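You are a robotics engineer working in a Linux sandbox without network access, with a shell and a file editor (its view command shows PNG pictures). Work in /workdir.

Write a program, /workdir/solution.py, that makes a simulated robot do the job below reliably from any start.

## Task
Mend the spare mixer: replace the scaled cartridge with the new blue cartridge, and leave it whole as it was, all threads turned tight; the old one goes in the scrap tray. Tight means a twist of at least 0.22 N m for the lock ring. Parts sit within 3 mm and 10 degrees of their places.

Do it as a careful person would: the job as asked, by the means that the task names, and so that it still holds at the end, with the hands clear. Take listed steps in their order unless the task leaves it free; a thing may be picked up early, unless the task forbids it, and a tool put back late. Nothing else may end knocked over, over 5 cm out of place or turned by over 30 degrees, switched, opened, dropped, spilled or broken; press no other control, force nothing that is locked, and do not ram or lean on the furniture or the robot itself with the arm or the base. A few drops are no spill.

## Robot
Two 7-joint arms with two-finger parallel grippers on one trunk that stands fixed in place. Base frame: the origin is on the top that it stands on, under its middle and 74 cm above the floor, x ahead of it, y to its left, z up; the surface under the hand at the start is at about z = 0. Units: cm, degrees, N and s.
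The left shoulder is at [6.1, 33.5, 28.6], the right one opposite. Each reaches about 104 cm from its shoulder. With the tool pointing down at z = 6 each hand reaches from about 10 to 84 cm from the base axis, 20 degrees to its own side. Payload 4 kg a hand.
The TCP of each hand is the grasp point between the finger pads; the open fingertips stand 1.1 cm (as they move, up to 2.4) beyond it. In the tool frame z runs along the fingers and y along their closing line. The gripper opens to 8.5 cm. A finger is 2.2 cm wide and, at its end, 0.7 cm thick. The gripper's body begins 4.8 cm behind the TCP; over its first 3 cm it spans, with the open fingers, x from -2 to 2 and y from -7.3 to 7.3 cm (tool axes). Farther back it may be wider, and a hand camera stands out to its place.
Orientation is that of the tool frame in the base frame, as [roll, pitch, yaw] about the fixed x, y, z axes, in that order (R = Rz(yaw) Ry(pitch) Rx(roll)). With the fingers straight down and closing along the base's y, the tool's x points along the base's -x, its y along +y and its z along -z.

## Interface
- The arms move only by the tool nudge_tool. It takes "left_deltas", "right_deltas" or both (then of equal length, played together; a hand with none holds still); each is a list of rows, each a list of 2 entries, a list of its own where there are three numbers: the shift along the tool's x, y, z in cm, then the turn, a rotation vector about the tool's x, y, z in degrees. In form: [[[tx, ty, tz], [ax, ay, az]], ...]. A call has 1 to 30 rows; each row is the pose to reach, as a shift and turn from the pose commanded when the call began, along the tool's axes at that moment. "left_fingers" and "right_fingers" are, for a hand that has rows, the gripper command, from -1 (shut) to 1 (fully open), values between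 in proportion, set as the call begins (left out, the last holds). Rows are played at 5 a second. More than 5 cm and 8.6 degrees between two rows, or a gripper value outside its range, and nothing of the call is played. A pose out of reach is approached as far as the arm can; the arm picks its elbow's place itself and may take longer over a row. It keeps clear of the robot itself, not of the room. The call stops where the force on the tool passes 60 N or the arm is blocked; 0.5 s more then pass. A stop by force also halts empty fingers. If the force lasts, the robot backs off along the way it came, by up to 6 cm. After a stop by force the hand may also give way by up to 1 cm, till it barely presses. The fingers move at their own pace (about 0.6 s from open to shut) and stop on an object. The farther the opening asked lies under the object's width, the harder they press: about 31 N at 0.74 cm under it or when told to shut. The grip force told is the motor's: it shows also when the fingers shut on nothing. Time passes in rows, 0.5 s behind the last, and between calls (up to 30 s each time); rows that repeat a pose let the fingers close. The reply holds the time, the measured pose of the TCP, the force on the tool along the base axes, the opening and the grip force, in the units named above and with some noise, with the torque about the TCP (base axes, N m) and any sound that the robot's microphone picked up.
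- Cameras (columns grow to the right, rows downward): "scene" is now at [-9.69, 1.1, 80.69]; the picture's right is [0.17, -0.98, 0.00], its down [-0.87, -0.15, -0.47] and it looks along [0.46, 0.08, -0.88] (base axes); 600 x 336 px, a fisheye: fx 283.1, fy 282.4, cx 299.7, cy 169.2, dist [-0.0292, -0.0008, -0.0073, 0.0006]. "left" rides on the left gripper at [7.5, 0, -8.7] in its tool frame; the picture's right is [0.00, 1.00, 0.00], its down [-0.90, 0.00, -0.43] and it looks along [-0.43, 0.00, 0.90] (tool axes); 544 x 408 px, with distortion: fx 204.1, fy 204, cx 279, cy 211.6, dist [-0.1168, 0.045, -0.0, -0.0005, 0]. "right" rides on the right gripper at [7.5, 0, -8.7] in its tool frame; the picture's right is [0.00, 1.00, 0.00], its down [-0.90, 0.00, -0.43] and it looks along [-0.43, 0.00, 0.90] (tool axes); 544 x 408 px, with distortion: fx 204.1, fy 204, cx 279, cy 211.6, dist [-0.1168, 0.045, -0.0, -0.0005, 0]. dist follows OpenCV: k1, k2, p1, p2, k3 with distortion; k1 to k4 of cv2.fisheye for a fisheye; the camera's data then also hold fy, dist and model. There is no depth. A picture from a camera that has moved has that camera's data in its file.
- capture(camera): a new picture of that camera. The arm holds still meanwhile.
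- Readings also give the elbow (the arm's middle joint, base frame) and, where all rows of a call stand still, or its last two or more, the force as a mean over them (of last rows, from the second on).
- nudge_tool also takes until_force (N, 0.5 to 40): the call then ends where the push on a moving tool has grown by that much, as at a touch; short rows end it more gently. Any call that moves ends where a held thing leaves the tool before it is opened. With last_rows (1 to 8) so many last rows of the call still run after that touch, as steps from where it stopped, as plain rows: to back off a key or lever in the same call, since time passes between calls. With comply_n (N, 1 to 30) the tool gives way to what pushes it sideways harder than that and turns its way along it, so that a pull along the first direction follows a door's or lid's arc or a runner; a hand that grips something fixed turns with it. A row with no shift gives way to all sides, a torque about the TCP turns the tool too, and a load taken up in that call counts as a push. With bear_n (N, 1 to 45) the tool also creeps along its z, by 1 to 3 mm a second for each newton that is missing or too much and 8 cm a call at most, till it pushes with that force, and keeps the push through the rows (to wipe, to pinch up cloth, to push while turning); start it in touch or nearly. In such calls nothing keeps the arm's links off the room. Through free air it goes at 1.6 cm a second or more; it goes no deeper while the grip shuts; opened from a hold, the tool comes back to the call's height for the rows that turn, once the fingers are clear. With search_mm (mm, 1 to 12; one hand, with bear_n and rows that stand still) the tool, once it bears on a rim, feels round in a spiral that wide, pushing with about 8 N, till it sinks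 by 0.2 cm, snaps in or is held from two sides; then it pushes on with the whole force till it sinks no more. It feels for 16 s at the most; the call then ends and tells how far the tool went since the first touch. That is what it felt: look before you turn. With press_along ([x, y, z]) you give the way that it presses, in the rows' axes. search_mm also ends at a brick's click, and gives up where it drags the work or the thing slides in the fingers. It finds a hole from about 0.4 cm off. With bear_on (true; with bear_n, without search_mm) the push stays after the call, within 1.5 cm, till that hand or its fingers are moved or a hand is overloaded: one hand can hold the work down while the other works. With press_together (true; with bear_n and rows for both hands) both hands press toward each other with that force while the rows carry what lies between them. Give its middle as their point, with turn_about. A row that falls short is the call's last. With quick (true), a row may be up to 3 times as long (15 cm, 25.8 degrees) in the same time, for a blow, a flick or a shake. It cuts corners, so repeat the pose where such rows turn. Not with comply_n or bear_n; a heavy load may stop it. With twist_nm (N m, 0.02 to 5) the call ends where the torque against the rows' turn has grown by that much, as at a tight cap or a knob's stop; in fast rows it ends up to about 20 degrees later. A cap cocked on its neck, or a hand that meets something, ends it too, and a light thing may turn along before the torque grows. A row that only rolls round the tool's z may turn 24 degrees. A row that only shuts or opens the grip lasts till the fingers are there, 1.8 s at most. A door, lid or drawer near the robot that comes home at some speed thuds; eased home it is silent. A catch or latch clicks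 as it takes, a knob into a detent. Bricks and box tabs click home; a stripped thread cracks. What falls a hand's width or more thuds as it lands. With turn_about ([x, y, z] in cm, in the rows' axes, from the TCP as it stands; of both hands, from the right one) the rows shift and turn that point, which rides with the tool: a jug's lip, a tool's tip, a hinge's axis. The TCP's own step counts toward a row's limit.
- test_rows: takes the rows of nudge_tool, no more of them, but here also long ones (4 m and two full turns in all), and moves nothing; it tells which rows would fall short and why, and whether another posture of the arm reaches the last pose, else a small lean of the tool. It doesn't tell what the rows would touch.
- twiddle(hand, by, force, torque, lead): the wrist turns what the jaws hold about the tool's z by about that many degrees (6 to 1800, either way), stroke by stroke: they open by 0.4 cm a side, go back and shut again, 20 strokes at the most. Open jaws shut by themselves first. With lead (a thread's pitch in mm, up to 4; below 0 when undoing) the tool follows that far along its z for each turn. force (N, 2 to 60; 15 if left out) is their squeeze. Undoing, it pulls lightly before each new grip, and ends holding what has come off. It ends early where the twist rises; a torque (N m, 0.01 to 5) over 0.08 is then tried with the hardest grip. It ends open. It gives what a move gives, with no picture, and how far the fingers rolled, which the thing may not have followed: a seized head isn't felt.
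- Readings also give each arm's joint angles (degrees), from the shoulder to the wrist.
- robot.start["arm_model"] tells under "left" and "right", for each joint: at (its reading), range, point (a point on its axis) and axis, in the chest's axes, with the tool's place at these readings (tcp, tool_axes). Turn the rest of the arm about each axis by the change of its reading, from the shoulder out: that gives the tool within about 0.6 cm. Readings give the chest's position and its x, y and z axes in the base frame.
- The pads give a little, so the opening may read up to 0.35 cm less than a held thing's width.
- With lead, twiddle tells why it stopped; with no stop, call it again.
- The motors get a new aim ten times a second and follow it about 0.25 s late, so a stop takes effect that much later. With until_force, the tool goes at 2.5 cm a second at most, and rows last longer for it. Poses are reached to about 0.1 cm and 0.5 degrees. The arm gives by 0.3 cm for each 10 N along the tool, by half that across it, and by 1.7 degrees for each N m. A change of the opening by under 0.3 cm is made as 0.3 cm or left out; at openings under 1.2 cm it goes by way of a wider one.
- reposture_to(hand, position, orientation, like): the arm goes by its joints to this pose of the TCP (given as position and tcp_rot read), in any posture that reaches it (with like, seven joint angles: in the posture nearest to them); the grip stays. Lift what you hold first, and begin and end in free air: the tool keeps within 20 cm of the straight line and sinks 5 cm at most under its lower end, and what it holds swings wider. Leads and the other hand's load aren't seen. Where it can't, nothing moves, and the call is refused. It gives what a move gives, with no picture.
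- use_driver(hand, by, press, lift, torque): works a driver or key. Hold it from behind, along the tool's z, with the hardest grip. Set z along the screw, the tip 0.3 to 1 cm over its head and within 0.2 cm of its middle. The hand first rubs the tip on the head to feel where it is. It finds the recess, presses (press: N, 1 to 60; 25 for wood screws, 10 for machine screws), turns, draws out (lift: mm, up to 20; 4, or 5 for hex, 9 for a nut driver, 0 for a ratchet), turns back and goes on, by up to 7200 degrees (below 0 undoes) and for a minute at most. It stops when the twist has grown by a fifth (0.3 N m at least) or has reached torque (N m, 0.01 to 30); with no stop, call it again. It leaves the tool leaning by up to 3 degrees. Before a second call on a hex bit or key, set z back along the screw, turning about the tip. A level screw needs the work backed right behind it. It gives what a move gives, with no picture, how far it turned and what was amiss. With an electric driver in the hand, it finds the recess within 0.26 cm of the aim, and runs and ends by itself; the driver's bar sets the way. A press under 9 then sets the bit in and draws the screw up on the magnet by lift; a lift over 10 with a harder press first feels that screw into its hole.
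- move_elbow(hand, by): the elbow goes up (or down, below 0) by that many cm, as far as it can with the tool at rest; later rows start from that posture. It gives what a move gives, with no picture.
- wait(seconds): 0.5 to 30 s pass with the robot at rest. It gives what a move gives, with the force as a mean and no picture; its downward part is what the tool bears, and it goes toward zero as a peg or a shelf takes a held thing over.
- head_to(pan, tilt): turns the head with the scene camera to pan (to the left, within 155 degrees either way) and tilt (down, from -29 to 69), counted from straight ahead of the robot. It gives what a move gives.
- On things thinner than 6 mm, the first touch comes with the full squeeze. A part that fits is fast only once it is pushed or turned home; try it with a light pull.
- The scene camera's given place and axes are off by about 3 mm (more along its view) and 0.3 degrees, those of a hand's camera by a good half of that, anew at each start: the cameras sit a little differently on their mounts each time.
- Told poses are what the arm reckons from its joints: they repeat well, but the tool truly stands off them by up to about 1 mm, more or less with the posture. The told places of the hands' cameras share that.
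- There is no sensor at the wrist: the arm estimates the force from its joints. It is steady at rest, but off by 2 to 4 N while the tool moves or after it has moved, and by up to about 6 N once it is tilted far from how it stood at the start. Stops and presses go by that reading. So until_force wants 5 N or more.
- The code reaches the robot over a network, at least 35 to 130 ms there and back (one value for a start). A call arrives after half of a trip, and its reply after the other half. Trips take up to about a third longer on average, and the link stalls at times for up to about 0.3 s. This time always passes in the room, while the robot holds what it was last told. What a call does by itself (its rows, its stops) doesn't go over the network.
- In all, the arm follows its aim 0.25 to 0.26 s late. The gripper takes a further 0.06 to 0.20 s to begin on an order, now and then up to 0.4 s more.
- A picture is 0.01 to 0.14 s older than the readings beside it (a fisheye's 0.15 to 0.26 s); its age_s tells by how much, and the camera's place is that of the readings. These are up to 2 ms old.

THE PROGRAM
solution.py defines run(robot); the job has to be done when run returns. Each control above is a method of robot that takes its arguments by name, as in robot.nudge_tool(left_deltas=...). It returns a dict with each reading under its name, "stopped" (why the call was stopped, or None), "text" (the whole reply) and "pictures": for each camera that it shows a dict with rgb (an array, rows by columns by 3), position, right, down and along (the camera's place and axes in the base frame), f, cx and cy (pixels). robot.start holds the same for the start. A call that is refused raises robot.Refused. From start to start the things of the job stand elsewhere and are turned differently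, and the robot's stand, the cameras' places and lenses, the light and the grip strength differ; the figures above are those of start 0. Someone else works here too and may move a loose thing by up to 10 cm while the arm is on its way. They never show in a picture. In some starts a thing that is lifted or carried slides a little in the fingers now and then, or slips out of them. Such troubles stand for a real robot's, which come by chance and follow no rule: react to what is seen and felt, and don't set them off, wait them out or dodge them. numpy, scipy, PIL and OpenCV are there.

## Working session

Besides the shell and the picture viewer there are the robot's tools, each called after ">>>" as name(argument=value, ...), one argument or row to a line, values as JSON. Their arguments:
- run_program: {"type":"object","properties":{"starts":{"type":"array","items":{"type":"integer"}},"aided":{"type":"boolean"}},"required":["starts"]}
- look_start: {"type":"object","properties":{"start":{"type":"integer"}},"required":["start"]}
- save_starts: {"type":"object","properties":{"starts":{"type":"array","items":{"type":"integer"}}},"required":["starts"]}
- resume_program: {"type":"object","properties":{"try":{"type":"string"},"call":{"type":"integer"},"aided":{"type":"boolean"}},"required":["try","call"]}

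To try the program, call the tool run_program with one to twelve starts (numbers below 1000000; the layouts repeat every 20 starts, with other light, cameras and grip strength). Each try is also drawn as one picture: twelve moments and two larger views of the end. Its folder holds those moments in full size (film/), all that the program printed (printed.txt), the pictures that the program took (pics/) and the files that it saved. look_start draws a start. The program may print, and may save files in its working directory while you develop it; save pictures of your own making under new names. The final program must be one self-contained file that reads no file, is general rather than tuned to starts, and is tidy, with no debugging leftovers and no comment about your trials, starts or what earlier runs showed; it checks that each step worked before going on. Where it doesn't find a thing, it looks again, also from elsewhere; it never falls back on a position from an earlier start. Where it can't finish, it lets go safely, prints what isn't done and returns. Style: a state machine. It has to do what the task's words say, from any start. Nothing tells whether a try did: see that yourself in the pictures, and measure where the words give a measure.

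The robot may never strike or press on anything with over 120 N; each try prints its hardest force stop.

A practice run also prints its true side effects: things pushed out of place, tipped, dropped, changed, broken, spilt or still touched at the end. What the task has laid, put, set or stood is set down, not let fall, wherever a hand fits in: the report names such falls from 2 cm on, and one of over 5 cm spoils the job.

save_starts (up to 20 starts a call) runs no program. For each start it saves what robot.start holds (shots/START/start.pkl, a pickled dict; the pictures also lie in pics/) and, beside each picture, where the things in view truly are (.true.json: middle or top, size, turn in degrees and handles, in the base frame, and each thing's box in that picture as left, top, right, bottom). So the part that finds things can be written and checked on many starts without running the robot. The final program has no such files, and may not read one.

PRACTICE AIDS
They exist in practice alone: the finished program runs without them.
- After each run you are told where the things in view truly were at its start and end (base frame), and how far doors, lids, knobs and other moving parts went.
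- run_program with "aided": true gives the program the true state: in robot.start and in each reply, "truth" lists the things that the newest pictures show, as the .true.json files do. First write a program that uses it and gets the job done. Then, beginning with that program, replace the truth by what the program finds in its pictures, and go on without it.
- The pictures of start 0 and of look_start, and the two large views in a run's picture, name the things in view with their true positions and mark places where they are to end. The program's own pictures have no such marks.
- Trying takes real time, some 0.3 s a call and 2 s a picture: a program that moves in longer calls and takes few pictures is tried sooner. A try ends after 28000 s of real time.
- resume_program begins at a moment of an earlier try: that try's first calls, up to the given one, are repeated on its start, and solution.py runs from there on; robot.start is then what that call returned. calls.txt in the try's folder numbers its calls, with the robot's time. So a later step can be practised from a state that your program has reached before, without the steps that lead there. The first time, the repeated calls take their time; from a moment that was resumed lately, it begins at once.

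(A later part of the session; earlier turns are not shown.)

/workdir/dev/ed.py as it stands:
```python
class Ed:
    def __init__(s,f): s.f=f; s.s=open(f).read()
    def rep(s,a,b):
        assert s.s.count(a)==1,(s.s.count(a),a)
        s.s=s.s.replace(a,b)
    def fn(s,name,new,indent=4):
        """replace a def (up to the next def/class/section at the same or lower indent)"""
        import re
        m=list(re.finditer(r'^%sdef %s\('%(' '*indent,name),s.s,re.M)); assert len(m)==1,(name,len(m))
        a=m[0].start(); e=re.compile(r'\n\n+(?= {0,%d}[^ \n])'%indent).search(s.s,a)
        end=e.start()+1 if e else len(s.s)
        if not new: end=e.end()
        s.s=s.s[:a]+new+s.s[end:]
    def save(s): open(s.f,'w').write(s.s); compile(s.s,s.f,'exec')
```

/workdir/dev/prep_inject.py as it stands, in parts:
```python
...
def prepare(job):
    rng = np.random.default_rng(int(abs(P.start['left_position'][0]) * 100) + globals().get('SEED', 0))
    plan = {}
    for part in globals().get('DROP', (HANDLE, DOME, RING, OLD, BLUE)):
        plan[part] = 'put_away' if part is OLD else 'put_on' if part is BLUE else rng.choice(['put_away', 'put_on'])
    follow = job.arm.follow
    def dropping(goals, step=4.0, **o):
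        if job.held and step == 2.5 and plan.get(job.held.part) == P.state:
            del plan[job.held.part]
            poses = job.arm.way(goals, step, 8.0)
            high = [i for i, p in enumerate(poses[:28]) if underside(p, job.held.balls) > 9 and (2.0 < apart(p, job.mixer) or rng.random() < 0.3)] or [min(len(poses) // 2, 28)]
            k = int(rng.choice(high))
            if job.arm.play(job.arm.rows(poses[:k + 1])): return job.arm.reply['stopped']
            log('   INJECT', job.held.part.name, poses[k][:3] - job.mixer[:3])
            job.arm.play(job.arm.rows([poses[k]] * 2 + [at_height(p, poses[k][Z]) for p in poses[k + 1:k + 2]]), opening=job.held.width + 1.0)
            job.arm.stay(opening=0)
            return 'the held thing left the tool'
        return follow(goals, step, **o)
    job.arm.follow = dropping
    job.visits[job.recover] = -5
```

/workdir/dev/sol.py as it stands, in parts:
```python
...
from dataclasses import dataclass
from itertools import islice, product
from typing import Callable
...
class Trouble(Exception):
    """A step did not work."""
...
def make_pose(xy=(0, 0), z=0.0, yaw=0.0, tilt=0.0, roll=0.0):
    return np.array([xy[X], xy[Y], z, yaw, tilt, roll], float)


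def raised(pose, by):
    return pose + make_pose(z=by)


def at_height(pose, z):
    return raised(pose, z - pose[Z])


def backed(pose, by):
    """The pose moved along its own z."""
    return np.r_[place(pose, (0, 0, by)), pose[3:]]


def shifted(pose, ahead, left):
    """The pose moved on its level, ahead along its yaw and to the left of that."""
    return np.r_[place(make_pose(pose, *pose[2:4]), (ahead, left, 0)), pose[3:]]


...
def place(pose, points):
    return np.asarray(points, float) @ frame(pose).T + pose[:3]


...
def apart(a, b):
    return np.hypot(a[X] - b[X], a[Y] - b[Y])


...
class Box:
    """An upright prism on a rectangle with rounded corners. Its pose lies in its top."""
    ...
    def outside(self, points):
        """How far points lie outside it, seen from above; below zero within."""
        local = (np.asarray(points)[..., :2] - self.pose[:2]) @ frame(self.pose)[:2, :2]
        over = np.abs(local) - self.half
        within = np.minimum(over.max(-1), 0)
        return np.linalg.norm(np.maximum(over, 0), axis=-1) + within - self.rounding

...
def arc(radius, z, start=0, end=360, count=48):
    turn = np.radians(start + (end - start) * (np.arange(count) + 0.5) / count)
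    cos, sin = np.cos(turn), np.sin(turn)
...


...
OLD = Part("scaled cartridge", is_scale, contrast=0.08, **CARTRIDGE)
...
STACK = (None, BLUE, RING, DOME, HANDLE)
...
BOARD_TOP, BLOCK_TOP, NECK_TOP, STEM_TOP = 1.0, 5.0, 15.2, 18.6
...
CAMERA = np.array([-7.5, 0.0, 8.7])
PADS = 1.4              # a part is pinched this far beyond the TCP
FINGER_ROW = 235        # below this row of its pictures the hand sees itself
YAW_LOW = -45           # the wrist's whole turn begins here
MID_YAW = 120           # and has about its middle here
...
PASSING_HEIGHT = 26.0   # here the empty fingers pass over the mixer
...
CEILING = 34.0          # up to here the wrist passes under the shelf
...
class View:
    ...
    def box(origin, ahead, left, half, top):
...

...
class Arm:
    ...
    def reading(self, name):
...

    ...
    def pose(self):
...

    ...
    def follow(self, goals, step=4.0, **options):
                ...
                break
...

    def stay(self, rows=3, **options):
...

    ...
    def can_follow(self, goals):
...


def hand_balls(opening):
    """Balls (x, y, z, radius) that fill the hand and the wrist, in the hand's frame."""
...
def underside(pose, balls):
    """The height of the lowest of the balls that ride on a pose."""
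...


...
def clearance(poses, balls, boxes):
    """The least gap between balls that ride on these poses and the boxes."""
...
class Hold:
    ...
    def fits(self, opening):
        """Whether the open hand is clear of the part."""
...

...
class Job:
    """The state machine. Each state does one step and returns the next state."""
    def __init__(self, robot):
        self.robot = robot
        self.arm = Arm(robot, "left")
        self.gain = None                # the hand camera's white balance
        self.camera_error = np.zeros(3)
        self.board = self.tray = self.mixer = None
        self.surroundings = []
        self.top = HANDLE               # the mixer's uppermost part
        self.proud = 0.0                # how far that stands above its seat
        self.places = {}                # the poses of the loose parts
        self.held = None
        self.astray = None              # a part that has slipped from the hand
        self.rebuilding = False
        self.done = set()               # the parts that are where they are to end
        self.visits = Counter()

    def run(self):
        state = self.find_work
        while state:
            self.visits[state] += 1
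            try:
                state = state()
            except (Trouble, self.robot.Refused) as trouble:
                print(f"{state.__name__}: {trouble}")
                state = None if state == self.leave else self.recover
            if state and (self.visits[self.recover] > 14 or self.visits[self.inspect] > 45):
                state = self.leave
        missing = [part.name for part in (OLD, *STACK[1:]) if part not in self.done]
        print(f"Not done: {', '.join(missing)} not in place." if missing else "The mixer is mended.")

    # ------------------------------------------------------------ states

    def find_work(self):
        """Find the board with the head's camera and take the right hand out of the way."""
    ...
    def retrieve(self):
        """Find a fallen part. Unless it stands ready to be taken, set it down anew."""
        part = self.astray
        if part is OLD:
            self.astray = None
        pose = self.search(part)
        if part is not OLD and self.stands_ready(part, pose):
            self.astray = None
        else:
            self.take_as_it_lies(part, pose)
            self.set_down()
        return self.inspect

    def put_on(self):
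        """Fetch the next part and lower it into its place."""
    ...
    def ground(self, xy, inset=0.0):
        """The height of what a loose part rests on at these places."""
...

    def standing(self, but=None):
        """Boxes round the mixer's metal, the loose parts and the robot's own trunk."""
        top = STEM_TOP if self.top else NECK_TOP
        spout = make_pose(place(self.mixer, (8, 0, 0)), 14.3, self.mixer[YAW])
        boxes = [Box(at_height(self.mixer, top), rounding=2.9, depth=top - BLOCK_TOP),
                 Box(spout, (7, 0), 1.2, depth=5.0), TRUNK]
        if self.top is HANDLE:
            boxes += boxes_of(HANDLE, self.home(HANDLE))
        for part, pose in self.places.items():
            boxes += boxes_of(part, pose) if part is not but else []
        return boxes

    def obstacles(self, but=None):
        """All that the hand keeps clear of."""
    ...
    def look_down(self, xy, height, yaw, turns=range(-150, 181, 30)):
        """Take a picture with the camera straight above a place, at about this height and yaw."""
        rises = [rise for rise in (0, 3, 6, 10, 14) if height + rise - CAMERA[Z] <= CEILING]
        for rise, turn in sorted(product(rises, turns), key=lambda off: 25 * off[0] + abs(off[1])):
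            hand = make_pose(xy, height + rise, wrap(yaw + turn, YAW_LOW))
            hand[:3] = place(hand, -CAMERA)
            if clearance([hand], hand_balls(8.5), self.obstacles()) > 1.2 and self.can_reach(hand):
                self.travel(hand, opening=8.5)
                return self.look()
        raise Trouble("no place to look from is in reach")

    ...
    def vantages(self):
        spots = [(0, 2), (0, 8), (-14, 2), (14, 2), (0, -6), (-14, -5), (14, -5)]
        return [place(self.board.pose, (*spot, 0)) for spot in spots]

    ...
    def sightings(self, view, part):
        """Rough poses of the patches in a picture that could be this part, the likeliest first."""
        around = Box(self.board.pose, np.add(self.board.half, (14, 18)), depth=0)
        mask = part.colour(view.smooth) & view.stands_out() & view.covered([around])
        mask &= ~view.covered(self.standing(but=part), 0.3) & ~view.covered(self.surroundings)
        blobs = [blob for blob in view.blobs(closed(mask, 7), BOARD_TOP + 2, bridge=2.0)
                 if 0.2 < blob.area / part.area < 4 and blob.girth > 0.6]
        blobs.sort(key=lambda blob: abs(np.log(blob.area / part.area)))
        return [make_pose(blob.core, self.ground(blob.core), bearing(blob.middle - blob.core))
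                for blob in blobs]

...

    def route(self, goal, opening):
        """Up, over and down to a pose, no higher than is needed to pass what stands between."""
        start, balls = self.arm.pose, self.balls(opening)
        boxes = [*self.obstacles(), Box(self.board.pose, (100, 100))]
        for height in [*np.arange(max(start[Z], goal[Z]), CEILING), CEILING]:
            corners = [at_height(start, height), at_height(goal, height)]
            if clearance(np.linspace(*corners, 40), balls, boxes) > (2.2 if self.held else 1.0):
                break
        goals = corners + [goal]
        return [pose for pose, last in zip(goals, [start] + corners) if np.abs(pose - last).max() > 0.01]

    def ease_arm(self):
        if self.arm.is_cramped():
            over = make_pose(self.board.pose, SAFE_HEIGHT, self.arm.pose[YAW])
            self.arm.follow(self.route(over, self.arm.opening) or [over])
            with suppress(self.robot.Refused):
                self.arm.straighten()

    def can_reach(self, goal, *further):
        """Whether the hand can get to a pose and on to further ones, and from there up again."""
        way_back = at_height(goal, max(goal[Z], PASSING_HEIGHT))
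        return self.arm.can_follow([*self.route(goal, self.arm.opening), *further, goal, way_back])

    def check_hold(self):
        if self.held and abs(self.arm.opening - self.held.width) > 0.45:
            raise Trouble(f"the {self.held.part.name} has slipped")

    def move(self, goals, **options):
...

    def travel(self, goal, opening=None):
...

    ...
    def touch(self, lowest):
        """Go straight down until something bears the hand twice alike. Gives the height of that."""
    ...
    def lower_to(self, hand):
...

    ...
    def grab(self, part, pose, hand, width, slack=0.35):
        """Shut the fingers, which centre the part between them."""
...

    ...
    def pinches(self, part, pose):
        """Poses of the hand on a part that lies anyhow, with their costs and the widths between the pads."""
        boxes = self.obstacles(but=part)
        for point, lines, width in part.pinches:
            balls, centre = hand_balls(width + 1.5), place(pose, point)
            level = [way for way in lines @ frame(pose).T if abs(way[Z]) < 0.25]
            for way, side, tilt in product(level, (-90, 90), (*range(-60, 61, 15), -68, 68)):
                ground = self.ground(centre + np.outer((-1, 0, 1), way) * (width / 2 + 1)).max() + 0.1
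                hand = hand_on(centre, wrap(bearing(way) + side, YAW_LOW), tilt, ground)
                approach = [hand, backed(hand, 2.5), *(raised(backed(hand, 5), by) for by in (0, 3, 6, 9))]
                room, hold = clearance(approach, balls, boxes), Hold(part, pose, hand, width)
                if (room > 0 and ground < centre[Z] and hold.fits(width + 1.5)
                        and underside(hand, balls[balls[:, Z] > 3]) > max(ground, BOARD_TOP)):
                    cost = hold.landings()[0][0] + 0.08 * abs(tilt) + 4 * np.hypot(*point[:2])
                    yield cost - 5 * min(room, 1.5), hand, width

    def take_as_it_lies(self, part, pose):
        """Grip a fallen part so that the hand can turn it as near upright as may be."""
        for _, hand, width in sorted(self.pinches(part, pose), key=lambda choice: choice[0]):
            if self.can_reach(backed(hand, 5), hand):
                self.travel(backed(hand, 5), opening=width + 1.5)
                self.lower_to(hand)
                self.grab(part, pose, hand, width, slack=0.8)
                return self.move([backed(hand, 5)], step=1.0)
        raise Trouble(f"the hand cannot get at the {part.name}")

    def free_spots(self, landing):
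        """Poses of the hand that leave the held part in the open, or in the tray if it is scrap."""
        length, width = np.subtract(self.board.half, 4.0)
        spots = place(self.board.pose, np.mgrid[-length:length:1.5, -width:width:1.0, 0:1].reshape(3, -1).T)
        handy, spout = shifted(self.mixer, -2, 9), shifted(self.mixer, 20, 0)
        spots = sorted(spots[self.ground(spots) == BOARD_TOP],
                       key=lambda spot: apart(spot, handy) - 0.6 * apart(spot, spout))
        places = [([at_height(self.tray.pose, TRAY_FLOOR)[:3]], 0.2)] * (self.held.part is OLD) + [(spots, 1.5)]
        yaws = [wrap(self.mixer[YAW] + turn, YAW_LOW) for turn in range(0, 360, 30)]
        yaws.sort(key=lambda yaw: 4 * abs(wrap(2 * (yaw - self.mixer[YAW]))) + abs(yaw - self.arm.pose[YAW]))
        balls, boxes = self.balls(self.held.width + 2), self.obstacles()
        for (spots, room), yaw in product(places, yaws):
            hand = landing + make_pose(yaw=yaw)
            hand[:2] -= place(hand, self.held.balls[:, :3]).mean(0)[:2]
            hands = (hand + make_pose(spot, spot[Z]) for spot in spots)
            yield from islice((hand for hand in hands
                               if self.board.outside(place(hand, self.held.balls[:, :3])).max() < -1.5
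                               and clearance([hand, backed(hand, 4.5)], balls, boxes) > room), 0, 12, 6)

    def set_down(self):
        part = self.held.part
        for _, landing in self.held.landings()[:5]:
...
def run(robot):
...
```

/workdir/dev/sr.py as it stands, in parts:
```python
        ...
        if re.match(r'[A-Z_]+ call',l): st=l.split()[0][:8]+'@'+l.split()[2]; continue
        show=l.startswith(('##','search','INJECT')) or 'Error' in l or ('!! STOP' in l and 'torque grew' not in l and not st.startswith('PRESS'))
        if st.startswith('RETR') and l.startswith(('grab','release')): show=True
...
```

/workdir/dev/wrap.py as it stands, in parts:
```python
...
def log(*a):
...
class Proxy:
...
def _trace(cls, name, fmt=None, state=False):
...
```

View /workdir/pics/m.png

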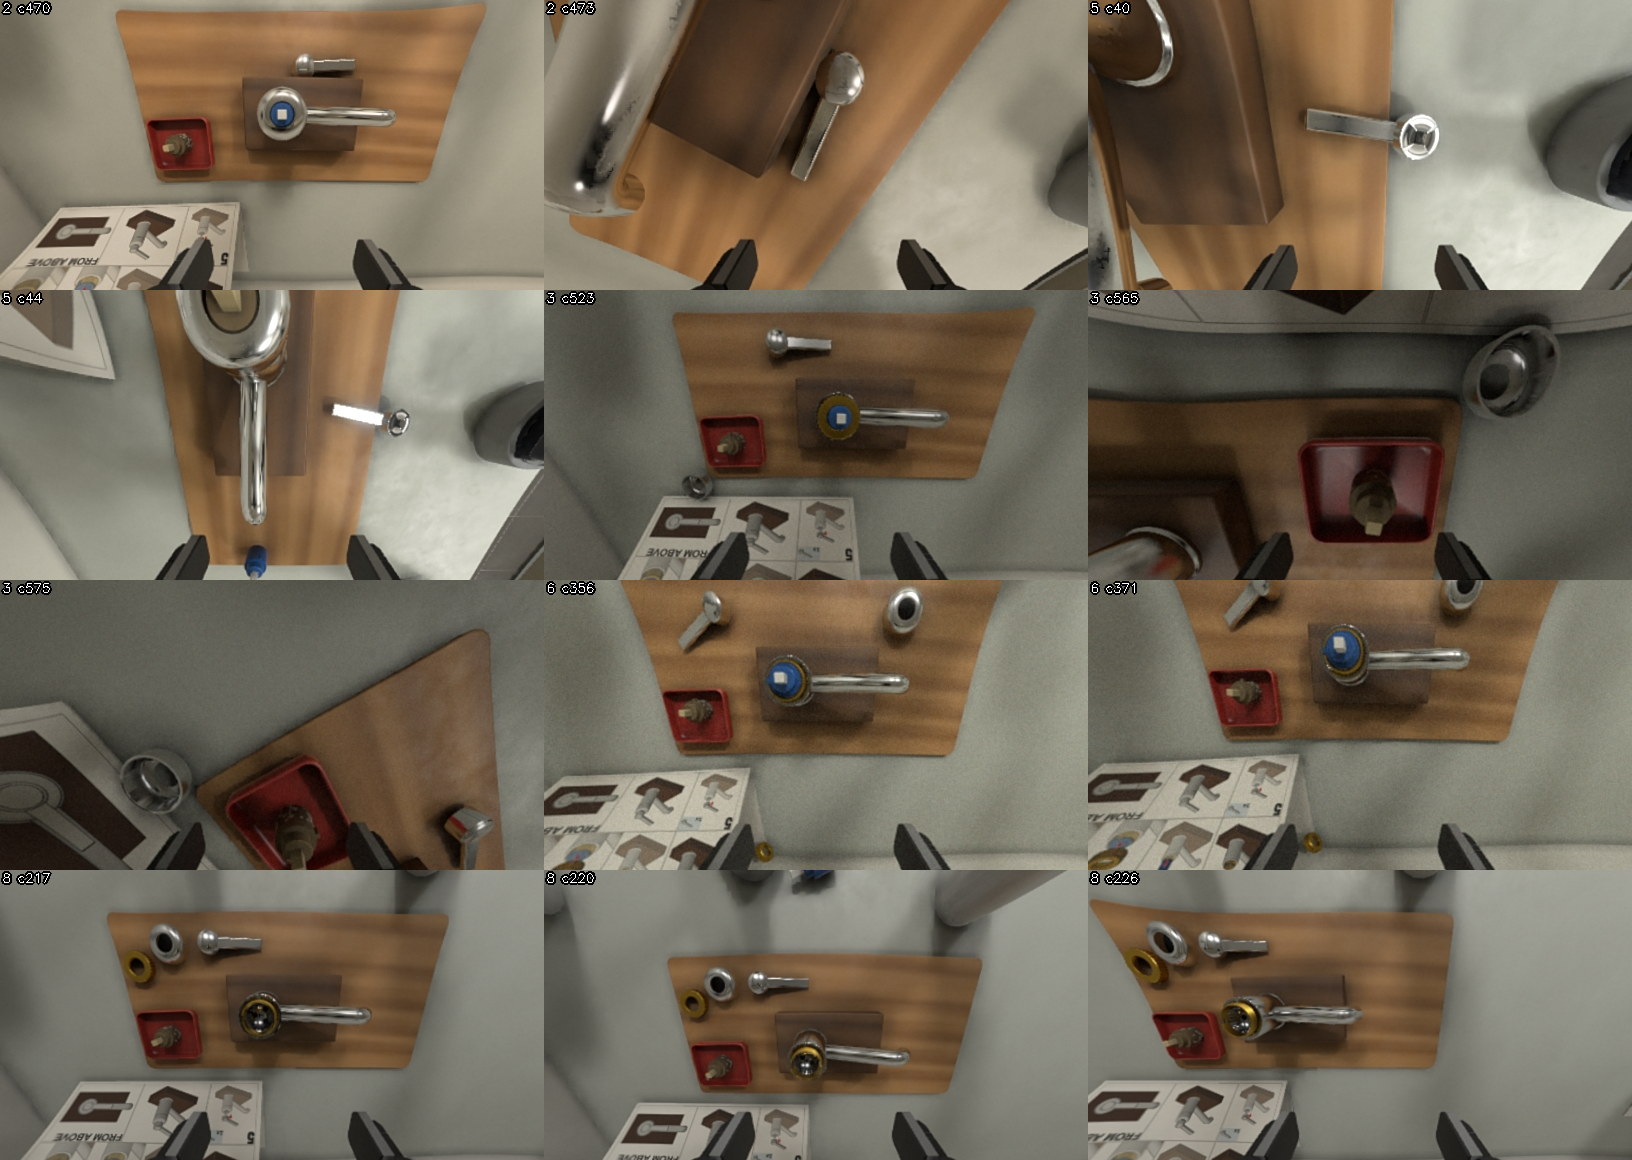

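```bash
cd /workdir/dev; cat > e16.py <<'E'
from ed import Ed
e=Ed('sol.py')
e.rep("PADS = 1.4              # a part is pinched this far beyond the TCP\n","PADS = 1.4              # a part is pinched this far beyond the TCP\nTIPS = 2.3              # and the shut fingers end this far beyond it\n")
# failed aims and limits
e.rep("        self.visits = Counter()\n","""        self.aim = None                 # the hand's last chosen goal
        self.failed_aims = []
""")
e.fn('run','''    def run(self):
        state, troubles = self.find_work, Counter()
        for step in count():
            try:
                state = state()
            except (Trouble, self.robot.Refused) as trouble:
                print(f"{state.__name__}: {trouble}")
                troubles[str(trouble)] += 1
                self.failed_aims += [] if self.aim is None else [self.aim]
                state = None if state == self.leave else self.recover
            if state is None:
                break
            if step > 150 or max(troubles.values(), default=0) > 5:
                state = self.leave
        missing = [part.name for part in (OLD, *STACK[1:]) if part not in self.done]
        print(f"Not done: {', '.join(missing)} not in place." if missing else "The mixer is mended.")
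''')
e.rep("from itertools import islice, product","from itertools import count, islice, product")
e.fn('can_reach','''    def can_reach(self, goal, *further):
        """Whether the hand can get to a pose, on to further ones and up again, and has not failed to."""
        if any((np.abs(goal - aim) < [2, 2, 2, 25, 10, 10]).all() for aim in self.failed_aims):
            return False
        self.aim = goal
        way_back = at_height(goal, max(goal[Z], PASSING_HEIGHT))
        return self.arm.can_follow([*self.route(goal, self.arm.opening), *further, goal, way_back])
''')
e.rep('''            raise Trouble(f"the {self.held.part.name} has slipped")''','''            self.aim = None
            raise Trouble(f"the {self.held.part.name} has slipped")''')
# drag
e.rep('''        else:
            self.take_as_it_lies(part, pose)
            self.set_down()
        return self.inspect
''','''        elif self.take_as_it_lies(part, pose):
            self.set_down()
        else:
            self.drag(part, pose)
        return self.inspect
''')
e.rep('''        """Find a fallen part. Unless it stands ready to be taken, set it down anew."""''','''        """Find a fallen part. Unless it stands ready to be taken, bring it into the open."""''')
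e.fn('take_as_it_lies','''    def take_as_it_lies(self, part, pose):
        """Grip a fallen part so that the hand can turn it as near upright as may be, if it can."""
        for _, hand, width in sorted(self.pinches(part, pose), key=lambda choice: choice[0]):
            if self.can_reach(backed(hand, 5), hand):
                self.travel(backed(hand, 5), opening=width + 1.5)
                self.lower_to(hand)
                self.grab(part, pose, hand, width, slack=0.8)
                self.move([backed(hand, 5)], step=1.0)
                return True
        return False

    def drag(self, part, pose):
        """Draw a part that the fingers cannot get round into the open, with their tips on its top."""
        skin, boxes = place(pose, part.skin), self.obstacles(but=part)
        top, balls = skin[:, Z].max(), np.c_[part.skin, np.zeros(len(skin))]
        crown = skin[skin[:, Z] > top - 0.6].mean(0)
        pulls = [make_pose(way) for far in (2.5, 5) for way in arc(far, 0, -15, 345, 12)
                 if (self.ground(skin + way[:3], inset=0.3) < skin[:, Z] + 0.5).all()]
        pulls.sort(key=lambda pull: 0.2 * apart(pose + pull, self.board.pose)
                   - min(clearance([pose + pull / 2, pose + pull], balls, boxes), 3))
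        for pull, tilt, yaw in product(pulls[:3], (0, 25, -25), sorted(YAWS, key=from_middle)):
            hand = backed(make_pose(crown, top, yaw, tilt), TIPS)
            way = [raised(hand, 3), hand, hand + pull]
            if clearance(way, hand_balls(0), boxes) > 0.5 and self.can_reach(*way):
                self.travel(way[0], opening=0)
                self.touch(hand[Z] - 4)
                self.arm.follow([self.arm.pose + pull], step=0.4, bear_n=7)
                self.places[part] = pose + pull
                return self.move([raised(self.arm.pose, 5)], step=1.0)
        raise Trouble(f"the hand cannot get at the {part.name}")
''')
e.rep("for pull, tilt, yaw in product(pulls[:3], (0, 25, -25), sorted(YAWS, key=from_middle)):","yaws = sorted(range(YAW_LOW + 15, YAW_LOW + 360, 30), key=lambda yaw: abs(yaw - MID_YAW))\n        for pull, tilt, yaw in product(pulls[:3], (0, 25, -25), yaws):")
# board as an obstacle for low grasps
e.rep('''                if (room > 0 and ground < centre[Z] and hold.fits(width + 1.5)
                        and underside(hand, balls[balls[:, Z] > 3]) > max(ground, BOARD_TOP)):
''','''                if (room > 0 and ground < centre[Z] and hold.fits(width + 1.5)
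                        and clearance(approach[:2], balls, self.floors()) > 0):
''')
e.rep('''    def standing(self, but=None):''','''    def floors(self):
        return [self.board, Box(at_height(self.board.pose, 0), (100, 100))]

    def standing(self, but=None):''')
e.rep("boxes = [*self.obstacles(), Box(self.board.pose, (100, 100))]","boxes = self.obstacles() + self.floors()")
e.rep("spots = [(0, 2), (0, 8), (-14, 2), (14, 2), (0, -6), (-14, -5), (14, -5)]","spots = [(0, 2), (0, 8), (-14, 2), (14, 2), (0, -6), (-14, -5), (14, -5), (0, 16), (0, -14)]")
e.rep("np.add(self.board.half, (14, 18))","np.add(self.board.half, (15, 24))")
# carry round the spout
e.fn('route','''    def route(self, goal, opening):
        """Up, over and down to a pose, no higher than is needed to pass what stands between."""
        start, balls = self.arm.pose, self.balls(opening)
        boxes = self.obstacles() + self.floors()
        track = self.track(start, goal) if self.held else [start, goal]
        for height in [*np.arange(max(start[Z], goal[Z]), CEILING), CEILING]:
            corners = [at_height(pose, height) for pose in track]
            poses = np.vstack(np.linspace(corners[:-1], corners[1:], 30))
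            if clearance(poses, balls, boxes) > (2.2 if self.held else 1.0):
                break
        goals = corners + [goal]
        return [pose for pose, last in zip(goals, [start] + corners) if np.abs(pose - last).max() > 0.01]

    def track(self, start, goal):
        """The corners of a short way that carries a part as little as may be over the mixer."""
        def cost(corners):
            points = np.linspace(corners[:-1], corners[1:], 30)[..., :2]
            over = sum(box.outside(points) < 3 for box in self.standing()[:2])
            return (1 + 3 * over.mean(0)) @ [apart(*leg) for leg in zip(corners, corners[1:])]

        sides = [np.r_[shifted(self.mixer, ahead, left)[:2], (start + goal)[2:] / 2]
                 for ahead, left in product((4, 12), (-9, 9))]
        return min([[start, goal], *([start, side, goal] for side in sides)], key=cost)
''')
e.save()
E
python e16.py; sed -i "s/    job.visits\[job.recover\] = -5//" prep_inject.py
cat >> wrap.py <<'E'
_trace(Job, 'drag', lambda s, a, r: (a[0].name, s.arm.pose, 'believed', s.places[a[0]], 'TRUE', [P.T.get(a[0].name.replace('handle', 'mixer handle'), {}).get(k) for k in ('centre', 'yaw', 'tilt')]))
_lt = Job.lower_to
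def _l(s, hand):
    try: return _lt(s, hand)
    except Trouble: log('  ## lower_to', hand, 'at', s.arm.pose, s.arm.reading('wrist_force')); raise
Job.lower_to = _l
E
sed -i "s/l.startswith(('##','search','INJECT'))/l.startswith(('##','search','INJECT','drag'))/" sr.py
cat > prep_res.py <<'E'

LIMIT = 500
def prepare(job):
    job.astray = ASTRAY
    if REBUILD:
        job.rebuilding = True; job.done = {OLD, *STACK[1:STACK.index(ASTRAY)]} if ASTRAY is not OLD else set()
    job.arm.follow([at_height(job.arm.pose, 31)])
    _leave = job.leave
    _ret = job.retrieve
    def retrieve():
        r = _ret()
        return r if job.astray or ASTRAY is OLD else job.leave
    job.retrieve = retrieve
E
(cat sol.py wrap.py prep_res.py; echo "ASTRAY, REBUILD = HANDLE, True") > ../solution.py; python - <<'E'
from sol import *
class R: start={'left_position':[30,0,25],'left_tcp_rot':[180,0,-90],'left_opening':8.5}
j=Job(R); j.mixer=make_pose((30,0),0,90); j.top=None
np.set_printoptions(precision=1,suppress=True)
for a in ((30,25),(33,22),(27,28),(20,16),(20,-8),(34.5,-18),(20,8),(39,14)):
    print(a,[p[:2] for p in j.track(make_pose(a),make_pose((30,0)))])
E
```

```text
(30, 25) [array([30., 25.]), array([39., 12.]), array([30.,  0.])]
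(33, 22) [array([33., 22.]), array([39.,  4.]), array([30.,  0.])]
(27, 28) [array([27., 28.]), array([21.,  4.]), array([30.,  0.])]
(20, 16) [array([20., 16.]), array([21.,  4.]), array([30.,  0.])]
(20, -8) [array([20., -8.]), array([30.,  0.])]
(34.5, -18) [array([ 34.5, -18. ]), array([30.,  0.])]
(20, 8) [array([20.,  8.]), array([21.,  4.]), array([30.,  0.])]
(39, 14) [array([39., 14.]), array([39.,  4.]), array([30.,  0.])]
```

>>> resume_program(
  try="runs/035_start2",
  call=467,
  aided=true,
)

```text
start 2: the program ran to its end; ended at 1117 s after 271 calls; force stops 0; side effects: mixer worn was dropped, not set down; picture: runs/036_start2/film.png
truly, at the start (base frame, cm): blue cartridge middle [33.8, 27.4, 4.4], turned 116.0 degrees; dome cover middle [35.1, 3.5, 15.3], turned -90.0 degrees; mixer handle middle [35.1, 6.9, 18.5], turned -90.0 degrees; mixer scrap top [39.6, -14.5, 1.4], turned -90.0 degrees; tidy tray middle [56.6, -9.0, 78.2], turned -90.0 degrees; tidy parts board middle [59.1, -9.0, 78.7], turned -90.0 degrees; spare mixer middle [35.1, 8.4, 8.1], turned -90.0 degrees; scrap tray middle [39.6, -14.5, 2.3], turned -90.0 degrees; sponge cradle middle [53.1, -29.0, 79.1], turned -95.0 degrees
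truly, at the end (base frame, cm): blue cartridge middle [35.1, 3.3, 15.2], turned -90.0 degrees; dome cover middle [35.1, 3.5, 15.3], turned -97.0 degrees; mixer handle middle [27.5, 10.6, 2.5], turned -84.0 degrees; scaled cartridge middle [39.7, -14.7, 4.8], turned -2.0 degrees; mixer scrap top [39.6, -14.5, 1.4], turned -90.0 degrees; spare mixer middle [35.1, 8.3, 8.1], turned -90.0 degrees; mixer parts board middle [33.6, 6.0, 0.5], turned -90.0 degrees; mixer leaflet middle [62.1, -25.9, 13.3], turned -88.0 degrees; scrap tray middle [39.6, -14.5, 2.3], turned -90.0 degrees
retrieve: the hand cannot get at the handle
retrieve: the hand cannot get at the handle
retrieve: the hand cannot get at the handle
retrieve: the hand cannot get at the handle
retrieve: the hand cannot get at the handle
retrieve: the hand cannot get at the handle
Not done: handle not in place.
```

```bash
cd /workdir/dev; python sr.py 036 32; grep -A12 -m1 "stands_ready" ../runs/036*/log.txt | cut -c1-200
```

```text
== 036_start2 END 271 1117.4 [
   RETRIEVE@23 search handle [28.0 6.4 1.6 95.3 18.7 0.6 ] TRUE [[27.6, 10.3, 1.9], -84.0, 19]
   RETRIEVE@23 drag handle [ 23.1 6.2 8.6 209.7 25.1 -0.1 ] believed [23.0 6.4 1.6 95.3 18.7 0.6 ] TRUE [[27.5, 10.6, 2.5], -84.0, 0]
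   RETRIEVE@63 search handle [ 28.4 7.1 1.2 94.5 0.4 -16.5] TRUE [[27.5, 10.6, 2.5], -84.0, 0]
   RETRIEVE@63 ## retrieve: the hand cannot get at the handle
   RETRIEVE@99 search handle [ 28.4 7.2 1.2 94.6 0.3 -17.5 ] TRUE [[27.5, 10.6, 2.5], -84.0, 0]
   RETRIEVE@99 ## retrieve: the hand cannot get at the handle
   RETRIEVE@135 search handle [ 28.4 7.1 1.2 94.1 1.1 -16. ] TRUE [[27.5, 10.6, 2.5], -84.0, 0]
   RETRIEVE@135 ## retrieve: the hand cannot get at the handle
   RETRIEVE@168 search handle [ 28.4 7.2 1.2 94.9 -0.0 -16.2] TRUE [[27.5, 10.6, 2.5], -84.0, 0]
   RETRIEVE@168 ## retrieve: the hand cannot get at the handle
   RETRIEVE@207 search handle [ 28.4 7.1 1.2 94.9 0.7 -16.4] TRUE [[27.5, 10.6, 2.5], -84.0, 0]
   RETRIEVE@207 ## retrieve: the hand cannot get at the handle
   RETRIEVE@240 search handle [ 28.4 7.1 1.2 94.3 0.4 -17.1 ] TRUE [[27.5, 10.6, 2.5], -84.0, 0]
   RETRIEVE@240 ## retrieve: the hand cannot get at the handle
   LEAVE@266 ## Not done: handle not in place.
   stands_ready False
   unreachable left hand would fall short: row 5, 6, 7, 8, 9, 10, 11, 12 (row 5: joint 4 at its end (1 is at the shoulder); short by 2.3 cm and 0.0 degrees; another 
   !! MOVED 819.3 mixer handle [27.6, 10.3, 1.9] -84.0 -> [27.5, 10.6, 2.5] -84.0 0
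   touch 5.85 lowest 2.16
   drag handle [ 23.14   6.29   8.61 209.7   25.1   -0.1 ] believed [23.03  6.48  1.67 95.38 18.74  0.6 ] TRUE [[27.5, 10.6, 2.5], -84.0, 0]
INSPECT call 57 t 825.8 dome cover
   straighten [93.1, 16.4, 64.5, 95.5, -15.2, 77.6, -56.1] -> [39.9, 10.8, -5.1, 93.8, 0.9, 75.4, 14.7] 5.9 []
 q0.85/0.01 q0.92/0.02 q0.49/0.05 q0.11/0.45   look_into_mixer [35.14  3.4   0.   89.61  0.    0.  ] dome cover err [ 0.04 -0.03] -0.4 tilt 0
RETRIEVE call 63 t 838.6 dome cover
   unreachable left hand would fall short: row 5, 6, 7, 8 (row 5: joint 4 at its end (1 is at the shoulder); short by 2.0 cm and 0.0 degrees; another posture of the 
   fallen handle [ 28.44   7.16   1.21  94.57   0.47 -16.53] 0.289 3.9
   search handle [ 28.44   7.16   1.21  94.57   0.47 -16.53] TRUE [[27.5, 10.6, 2.5], -84.0, 0]
 q0.80/0.46 q0.88/0.00 q0.83/0.00 q0.79/0.00 q0.85/0.01 q0.78/0.00   measure handle [27.98  7.18  1.   96.49  0.    0.  ] err [ 0.12 -0.05] 0.5 tilt 0
```

```bash
cd /workdir/dev; cat > prep_x.py <<'E'

def run(robot):
    global P
    P = Proxy(robot); P.state = ''; P.job = j = Job(P); a = j.arm
    def h():
        rep = robot.capture(camera='left'); t = [t for t in rep['truth'] if t['name'] == 'mixer handle']
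        return t and (t[0]['centre'], t[0]['yaw'], t[0]['tilt'])
    for xy, yaw, tilt, n, pull in (((27.9, 6.9), 90, 0, 10, (-1.5, 0)), ((27.7, 9.8), 90, 0, 10, (-1.5, 0)), ((27.2, 9.8), 90, 0, 20, (-1.5, 0)), ((27.2, 9.8), 180, 15, 10, (-1.5, 0))):
        hand = backed(make_pose(xy, 3.5, yaw, tilt), TIPS)
        a.follow([at_height(a.pose, 26), at_height(hand, 26), raised(hand, 2)], opening=0)
        z = j.touch(2.5); print('touch', round(z, 2), h(), a.reading('wrist_force'))
        a.stay(5, bear_n=n)
        a.follow([a.pose + make_pose(pull)], step=0.2, bear_n=n); print('   ', a.pose[:3], h(), a.reading('wrist_force'))
E
cat sol.py wrap.py prep_x.py > ../solution.py
```

```text
(no output)
```

>>> resume_program(
  try="runs/035_start2",
  call=467,
  aided=true,
)

```text
start 2: the program ran to its end; ended at 803 s after 30 calls; force stops 0; side effects: mixer board is still touched; mixer lever is still touched; mixer worn was dropped, not set down; picture: runs/037_start2/film.png
truly, at the start (base frame, cm): blue cartridge middle [33.8, 27.4, 4.4], turned 116.0 degrees; dome cover middle [35.1, 3.5, 15.3], turned -90.0 degrees; mixer handle middle [35.1, 6.9, 18.5], turned -90.0 degrees; mixer scrap top [39.6, -14.5, 1.4], turned -90.0 degrees; tidy tray middle [56.6, -9.0, 78.2], turned -90.0 degrees; tidy parts board middle [59.1, -9.0, 78.7], turned -90.0 degrees; spare mixer middle [35.1, 8.4, 8.1], turned -90.0 degrees; scrap tray middle [39.6, -14.5, 2.3], turned -90.0 degrees; sponge cradle middle [53.1, -29.0, 79.1], turned -95.0 degrees
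truly, at the end (base frame, cm): blue cartridge middle [35.2, 3.2, 15.2], turned -90.0 degrees; dome cover middle [35.1, 3.4, 15.3], turned -97.0 degrees; mixer handle middle [22.9, 10.1, 1.9], turned -76.0 degrees; scaled cartridge middle [39.7, -14.7, 4.8], turned -2.0 degrees; mixer scrap top [39.7, -14.6, 1.4], turned -90.0 degrees; mixer parts board middle [33.6, 5.9, 0.5], turned -90.0 degrees; spare mixer middle [35.2, 8.2, 8.1], turned -90.0 degrees; scrap tray middle [39.7, -14.6, 2.3], turned -90.0 degrees; mixer leaflet middle [62.1, -25.9, 13.3], turned -88.0 degrees
touch 7.02 ([27.6, 10.2, 1.9], -84.0, 19) [-3.3, 3.6, -1.5]
    [26.81  6.63  5.6 ] ([26.5, 9.7, 2.5], -84.0, 0) [5.2, 1.3, 9.2]
touch 5.31 ([25.9, 10.1, 1.9], -89.0, 19) [-1.8, -0.1, -1.1]
    [26.14  9.98  4.57] ([24.5, 10.0, 1.9], -88.0, 18) [3.3, 2.3, 11.3]
touch 3.37 ([24.3, 10.0, 1.9], -90.0, 19) [-2.4, -0.3, 1.5]
    [26.14  9.61  3.38] ([24.1, 10.0, 1.9], -88.0, 19) [6.9, 2.3, 19.9]
touch 3.59 ([22.9, 10.2, 1.9], -75.0, 19) [-2.3, 1.1, -0.1]
    [24.87  9.86  3.59] ([22.9, 10.1, 1.9], -76.0, 19) [6.3, 2.0, 12.2]
```

```bash
cd /workdir/dev; python - <<'E'
from ed import Ed
e=Ed('sol.py')
e.rep('''product(pulls[:3], (0, 25, -25), yaws):
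            hand = backed(make_pose(crown, top, yaw, tilt), TIPS)
''','''product(pulls[:3], (0, 12, -12, 25, -25), yaws):
            hand = make_pose(crown, top, yaw, tilt)
            hand[:3] = place(hand, (-0.8 * np.sign(tilt), 0, TIPS))
''')
e.rep("hand_balls(0), boxes) > 0.5 and self.can_reach(*way)","hand_balls(0), boxes) > 0.2 and self.can_reach(*way)")
e.rep("                self.arm.follow([self.arm.pose + pull], step=0.4, bear_n=7)\n","                self.arm.stay(5, bear_n=10)\n                self.arm.follow([self.arm.pose + pull], step=0.25, bear_n=10)\n")
e.save()
E
(cat sol.py wrap.py prep_res.py; echo "ASTRAY, REBUILD = HANDLE, True") > ../solution.py
```

```text
(no output)
```

>>> resume_program(
  try="runs/035_start2",
  call=467,
  aided=true,
)

```text
start 2: the program ran to its end; ended at 1081 s after 219 calls; force stops 0; side effects: mixer worn was dropped, not set down; picture: runs/038_start2/film.png
truly, at the start (base frame, cm): blue cartridge middle [33.8, 27.4, 4.4], turned 116.0 degrees; dome cover middle [35.1, 3.5, 15.3], turned -90.0 degrees; mixer handle middle [35.1, 6.9, 18.5], turned -90.0 degrees; mixer scrap top [39.6, -14.5, 1.4], turned -90.0 degrees; tidy tray middle [56.6, -9.0, 78.2], turned -90.0 degrees; tidy parts board middle [59.1, -9.0, 78.7], turned -90.0 degrees; spare mixer middle [35.1, 8.4, 8.1], turned -90.0 degrees; scrap tray middle [39.6, -14.5, 2.3], turned -90.0 degrees; sponge cradle middle [53.1, -29.0, 79.1], turned -95.0 degrees
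truly, at the end (base frame, cm): dome cover middle [35.1, 3.5, 15.3], turned -97.0 degrees; mixer handle middle [25.0, -1.2, 1.9], turned -89.0 degrees; scaled cartridge middle [39.7, -14.7, 4.8], turned -2.0 degrees; mixer scrap top [39.6, -14.5, 1.4], turned -90.0 degrees; spare mixer middle [35.1, 8.3, 8.1], turned -90.0 degrees; mixer parts board middle [33.6, 6.0, 0.5], turned -90.0 degrees; mixer leaflet middle [62.1, -25.9, 13.3], turned -88.0 degrees; scrap tray middle [39.6, -14.5, 2.3], turned -90.0 degrees
retrieve: the hand cannot get at the handle
Not done: handle not in place.
```

```bash
cd /workdir/dev; python sr.py 038 32; (cat sol.py wrap.py prep_res.py; echo "ASTRAY, REBUILD = HANDLE, False") > ../solution.py
```

```text
== 038_start2 END 219 1081.3 [
   RETRIEVE@20 search handle [28.2 6.5 1.6 94.7 18.1 -5.5] TRUE [[27.6, 10.3, 1.9], -84.0, 19]
   RETRIEVE@20 ## retrieve: the hand cannot get at the handle
   RETRIEVE@53 search handle [28.0 6.5 1.6 95.9 17.7 -0.5] TRUE [[27.6, 10.3, 1.9], -84.0, 19]
   RETRIEVE@53 drag handle [ 23.2 6.1 10.3 240. 24.6 0.1 ] believed [23.0 6.5 1.6 95.9 17.7 -0.5] TRUE [[22.7, 10.5, 2.5], -86.0, 0]
   RETRIEVE@92 search handle [ 23.3 7.0 1.2 91.8 -0.5 -14.8] TRUE [[22.7, 10.5, 2.5], -86.0, 0]
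   RETRIEVE@92 grab handle [23.0 7.1 3.6 45.5 -0.1 0.1 ] [ 0.1 -0.1 -2.4] 3.3
   RETRIEVE@92 release [28.6 -5.1 8.2 89.1 11.2 -0.2 ]
   RETRIEVE@139 search handle [ 28.4 -6.1 1.7 136.1 18.1 -0.7] TRUE [[25.7, -3.5, 1.9], -44.0, 18]
   RETRIEVE@139 grab handle [ 28.2 -6.0 4.1 136.4 -0.2 0. ] [-0.2 -0.0 -2.4] 3.3
   RETRIEVE@139 release [ 24.7 -6.9 7.8 89.8 -18.1 -0. ]
   RETRIEVE@188 search handle [25.0 -4.9 1.6 90.5 17.9 2.2] TRUE [[25.0, -1.2, 1.9], -89.0, 19]
   LEAVE@214 ## Not done: handle not in place.
```

>>> resume_program(
  try="runs/035_start5",
  call=34,
  aided=true,
)

```text
start 5: the program ran to its end; ended at 558 s after 323 calls; force stops 0; side effects: none; picture: runs/039_start5/film.png
truly, at the start (base frame, cm): blue cartridge middle [36.4, 20.8, 4.4], turned -119.0 degrees; dome cover middle [35.1, -6.5, 15.3], turned -90.0 degrees; mixer handle middle [35.1, -3.1, 18.5], turned -90.0 degrees; mixer scrap top [39.6, -24.5, 1.4], turned -90.0 degrees; mixer leaflet middle [61.1, -27.2, 13.3], turned -95.0 degrees; scrap tray middle [39.6, -24.5, 2.3], turned -90.0 degrees; spare mixer middle [35.1, -1.6, 8.1], turned -90.0 degrees; mixer parts board middle [33.6, -4.0, 0.5], turned -90.0 degrees; tidy parts board middle [59.1, -19.0, 78.7], turned -90.0 degrees
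truly, at the end (base frame, cm): blue cartridge middle [36.6, 20.7, 4.4], turned -121.0 degrees; dome cover middle [35.1, -6.5, 15.3], turned -90.0 degrees; mixer handle middle [24.5, -18.3, 2.5], turned 103.0 degrees; scaled cartridge middle [35.1, -6.6, 15.2], turned -90.0 degrees; mixer scrap top [39.6, -24.5, 1.4], turned -90.0 degrees; scrap tray middle [39.6, -24.5, 2.3], turned -90.0 degrees; spare mixer middle [35.1, -1.6, 8.1], turned -90.0 degrees; mixer parts board middle [33.6, -4.0, 0.5], turned -90.0 degrees; mixer leaflet middle [61.1, -27.2, 13.3], turned -95.0 degrees
retrieve: something is under the fingers
retrieve: the handle has slipped
Not done: scaled cartridge, blue cartridge, lock ring, dome cover, handle not in place.
```

```bash
cd /workdir/dev; python sr.py 039 32
```

```text
== 039_start5 END 323 557.5 [(
   RETRIEVE@17 search handle [ 17.9 -0.2 2.3 -9.9 -15.9 -177.1] TRUE [[21.5, -0.9, 1.9], 171.0, 166]
   RETRIEVE@17 grab handle [ 18.4 -0.1 3.6 214.1 -15.2 0.7 ] [ 0.2 -0.1 -1.3] 3.3
   RETRIEVE@17 release [ 23.1 12.2 5.5 270.1 61.8 -0.2 ]
   RETRIEVE@57 search handle [ 24.1 20.1 3.4 5.5 -4.6 -177.4] TRUE [[27.6, 20.6, 2.1], -174.0, 176]
   RETRIEVE@57 grab handle [ 25.0 20.8 3.4 215.5 -45.2 0.1 ] [ 0.8 -0. -0.7] 3.3
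   RETRIEVE@57 release [ 20.0 -12.2 4.4 210.5 80.2 0.4 ]
   RETRIEVE@110 search handle [ 23.3 -11.7 1.7 215.9 24.7 -12.4] TRUE [[20.4, -14.2, 1.6], 35.0, 27]
   RETRIEVE@110 grab handle [ 23.0 -12.1 4.1 248.2 -0.1 0.2 ] [-0.4 0.0 -2.3] 3.3
   RETRIEVE@110 release [ 29.5 13.2 7.5 269.8 -27.4 0.2 ]
   RETRIEVE@153 search handle [ 29.7 10.4 1.6 241.3 17.2 14.8] TRUE [[27.5, 7.4, 1.9], 61.0, 19]
   RETRIEVE@153 ## lower_to [ 28.3 10.0 3.6 14.4 -45. 0. ] at [ 27.2 9.6 4.8 14.5 -44.9 -0.1 ] [0.2, 1.2, 2.3]
   RETRIEVE@153 ## retrieve: something is under the fingers
   RETRIEVE@199 search handle [ 29.8 10.7 1.5 236.1 17.6 -2.9] TRUE [[27.7, 7.6, 1.9], 55.0, 19]
   RETRIEVE@199 grab handle [29.9 11.1 3.8 71.2 29.9 -0.1 ] [ 0.8 -0.0 -2.1] 3.3
   RETRIEVE@199 !! STOP 230 420.9 [30.6, 13.0, 7.2] stopped in row 5 (left hand): the held thing left the tool; the commanded pose is now the meas
   RETRIEVE@199 ## retrieve: the handle has slipped
   RETRIEVE@240 search handle [ 30.1 11.2 1.6 238.8 18.7 2.5] TRUE [[28.0, 8.1, 1.9], 58.0, 18]
   RETRIEVE@240 grab handle [ 29.6 10.8 4.0 43.7 -14.7 0.2 ] [ 0.0 0.0 -2.5] 3.3
   RETRIEVE@240 release [ 23.7 -14.5 8.1 89.2 3.8 0. ]
   RETRIEVE@285 search handle [ 23.7 -15. 0.9 283.4 -0.3 0.3] TRUE [[24.5, -18.3, 2.5], 103.0, 0]
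   LEAVE@318 ## Not done: scaled cartridge, blue cartridge, lock ring, dome cover, handle not in place.
```

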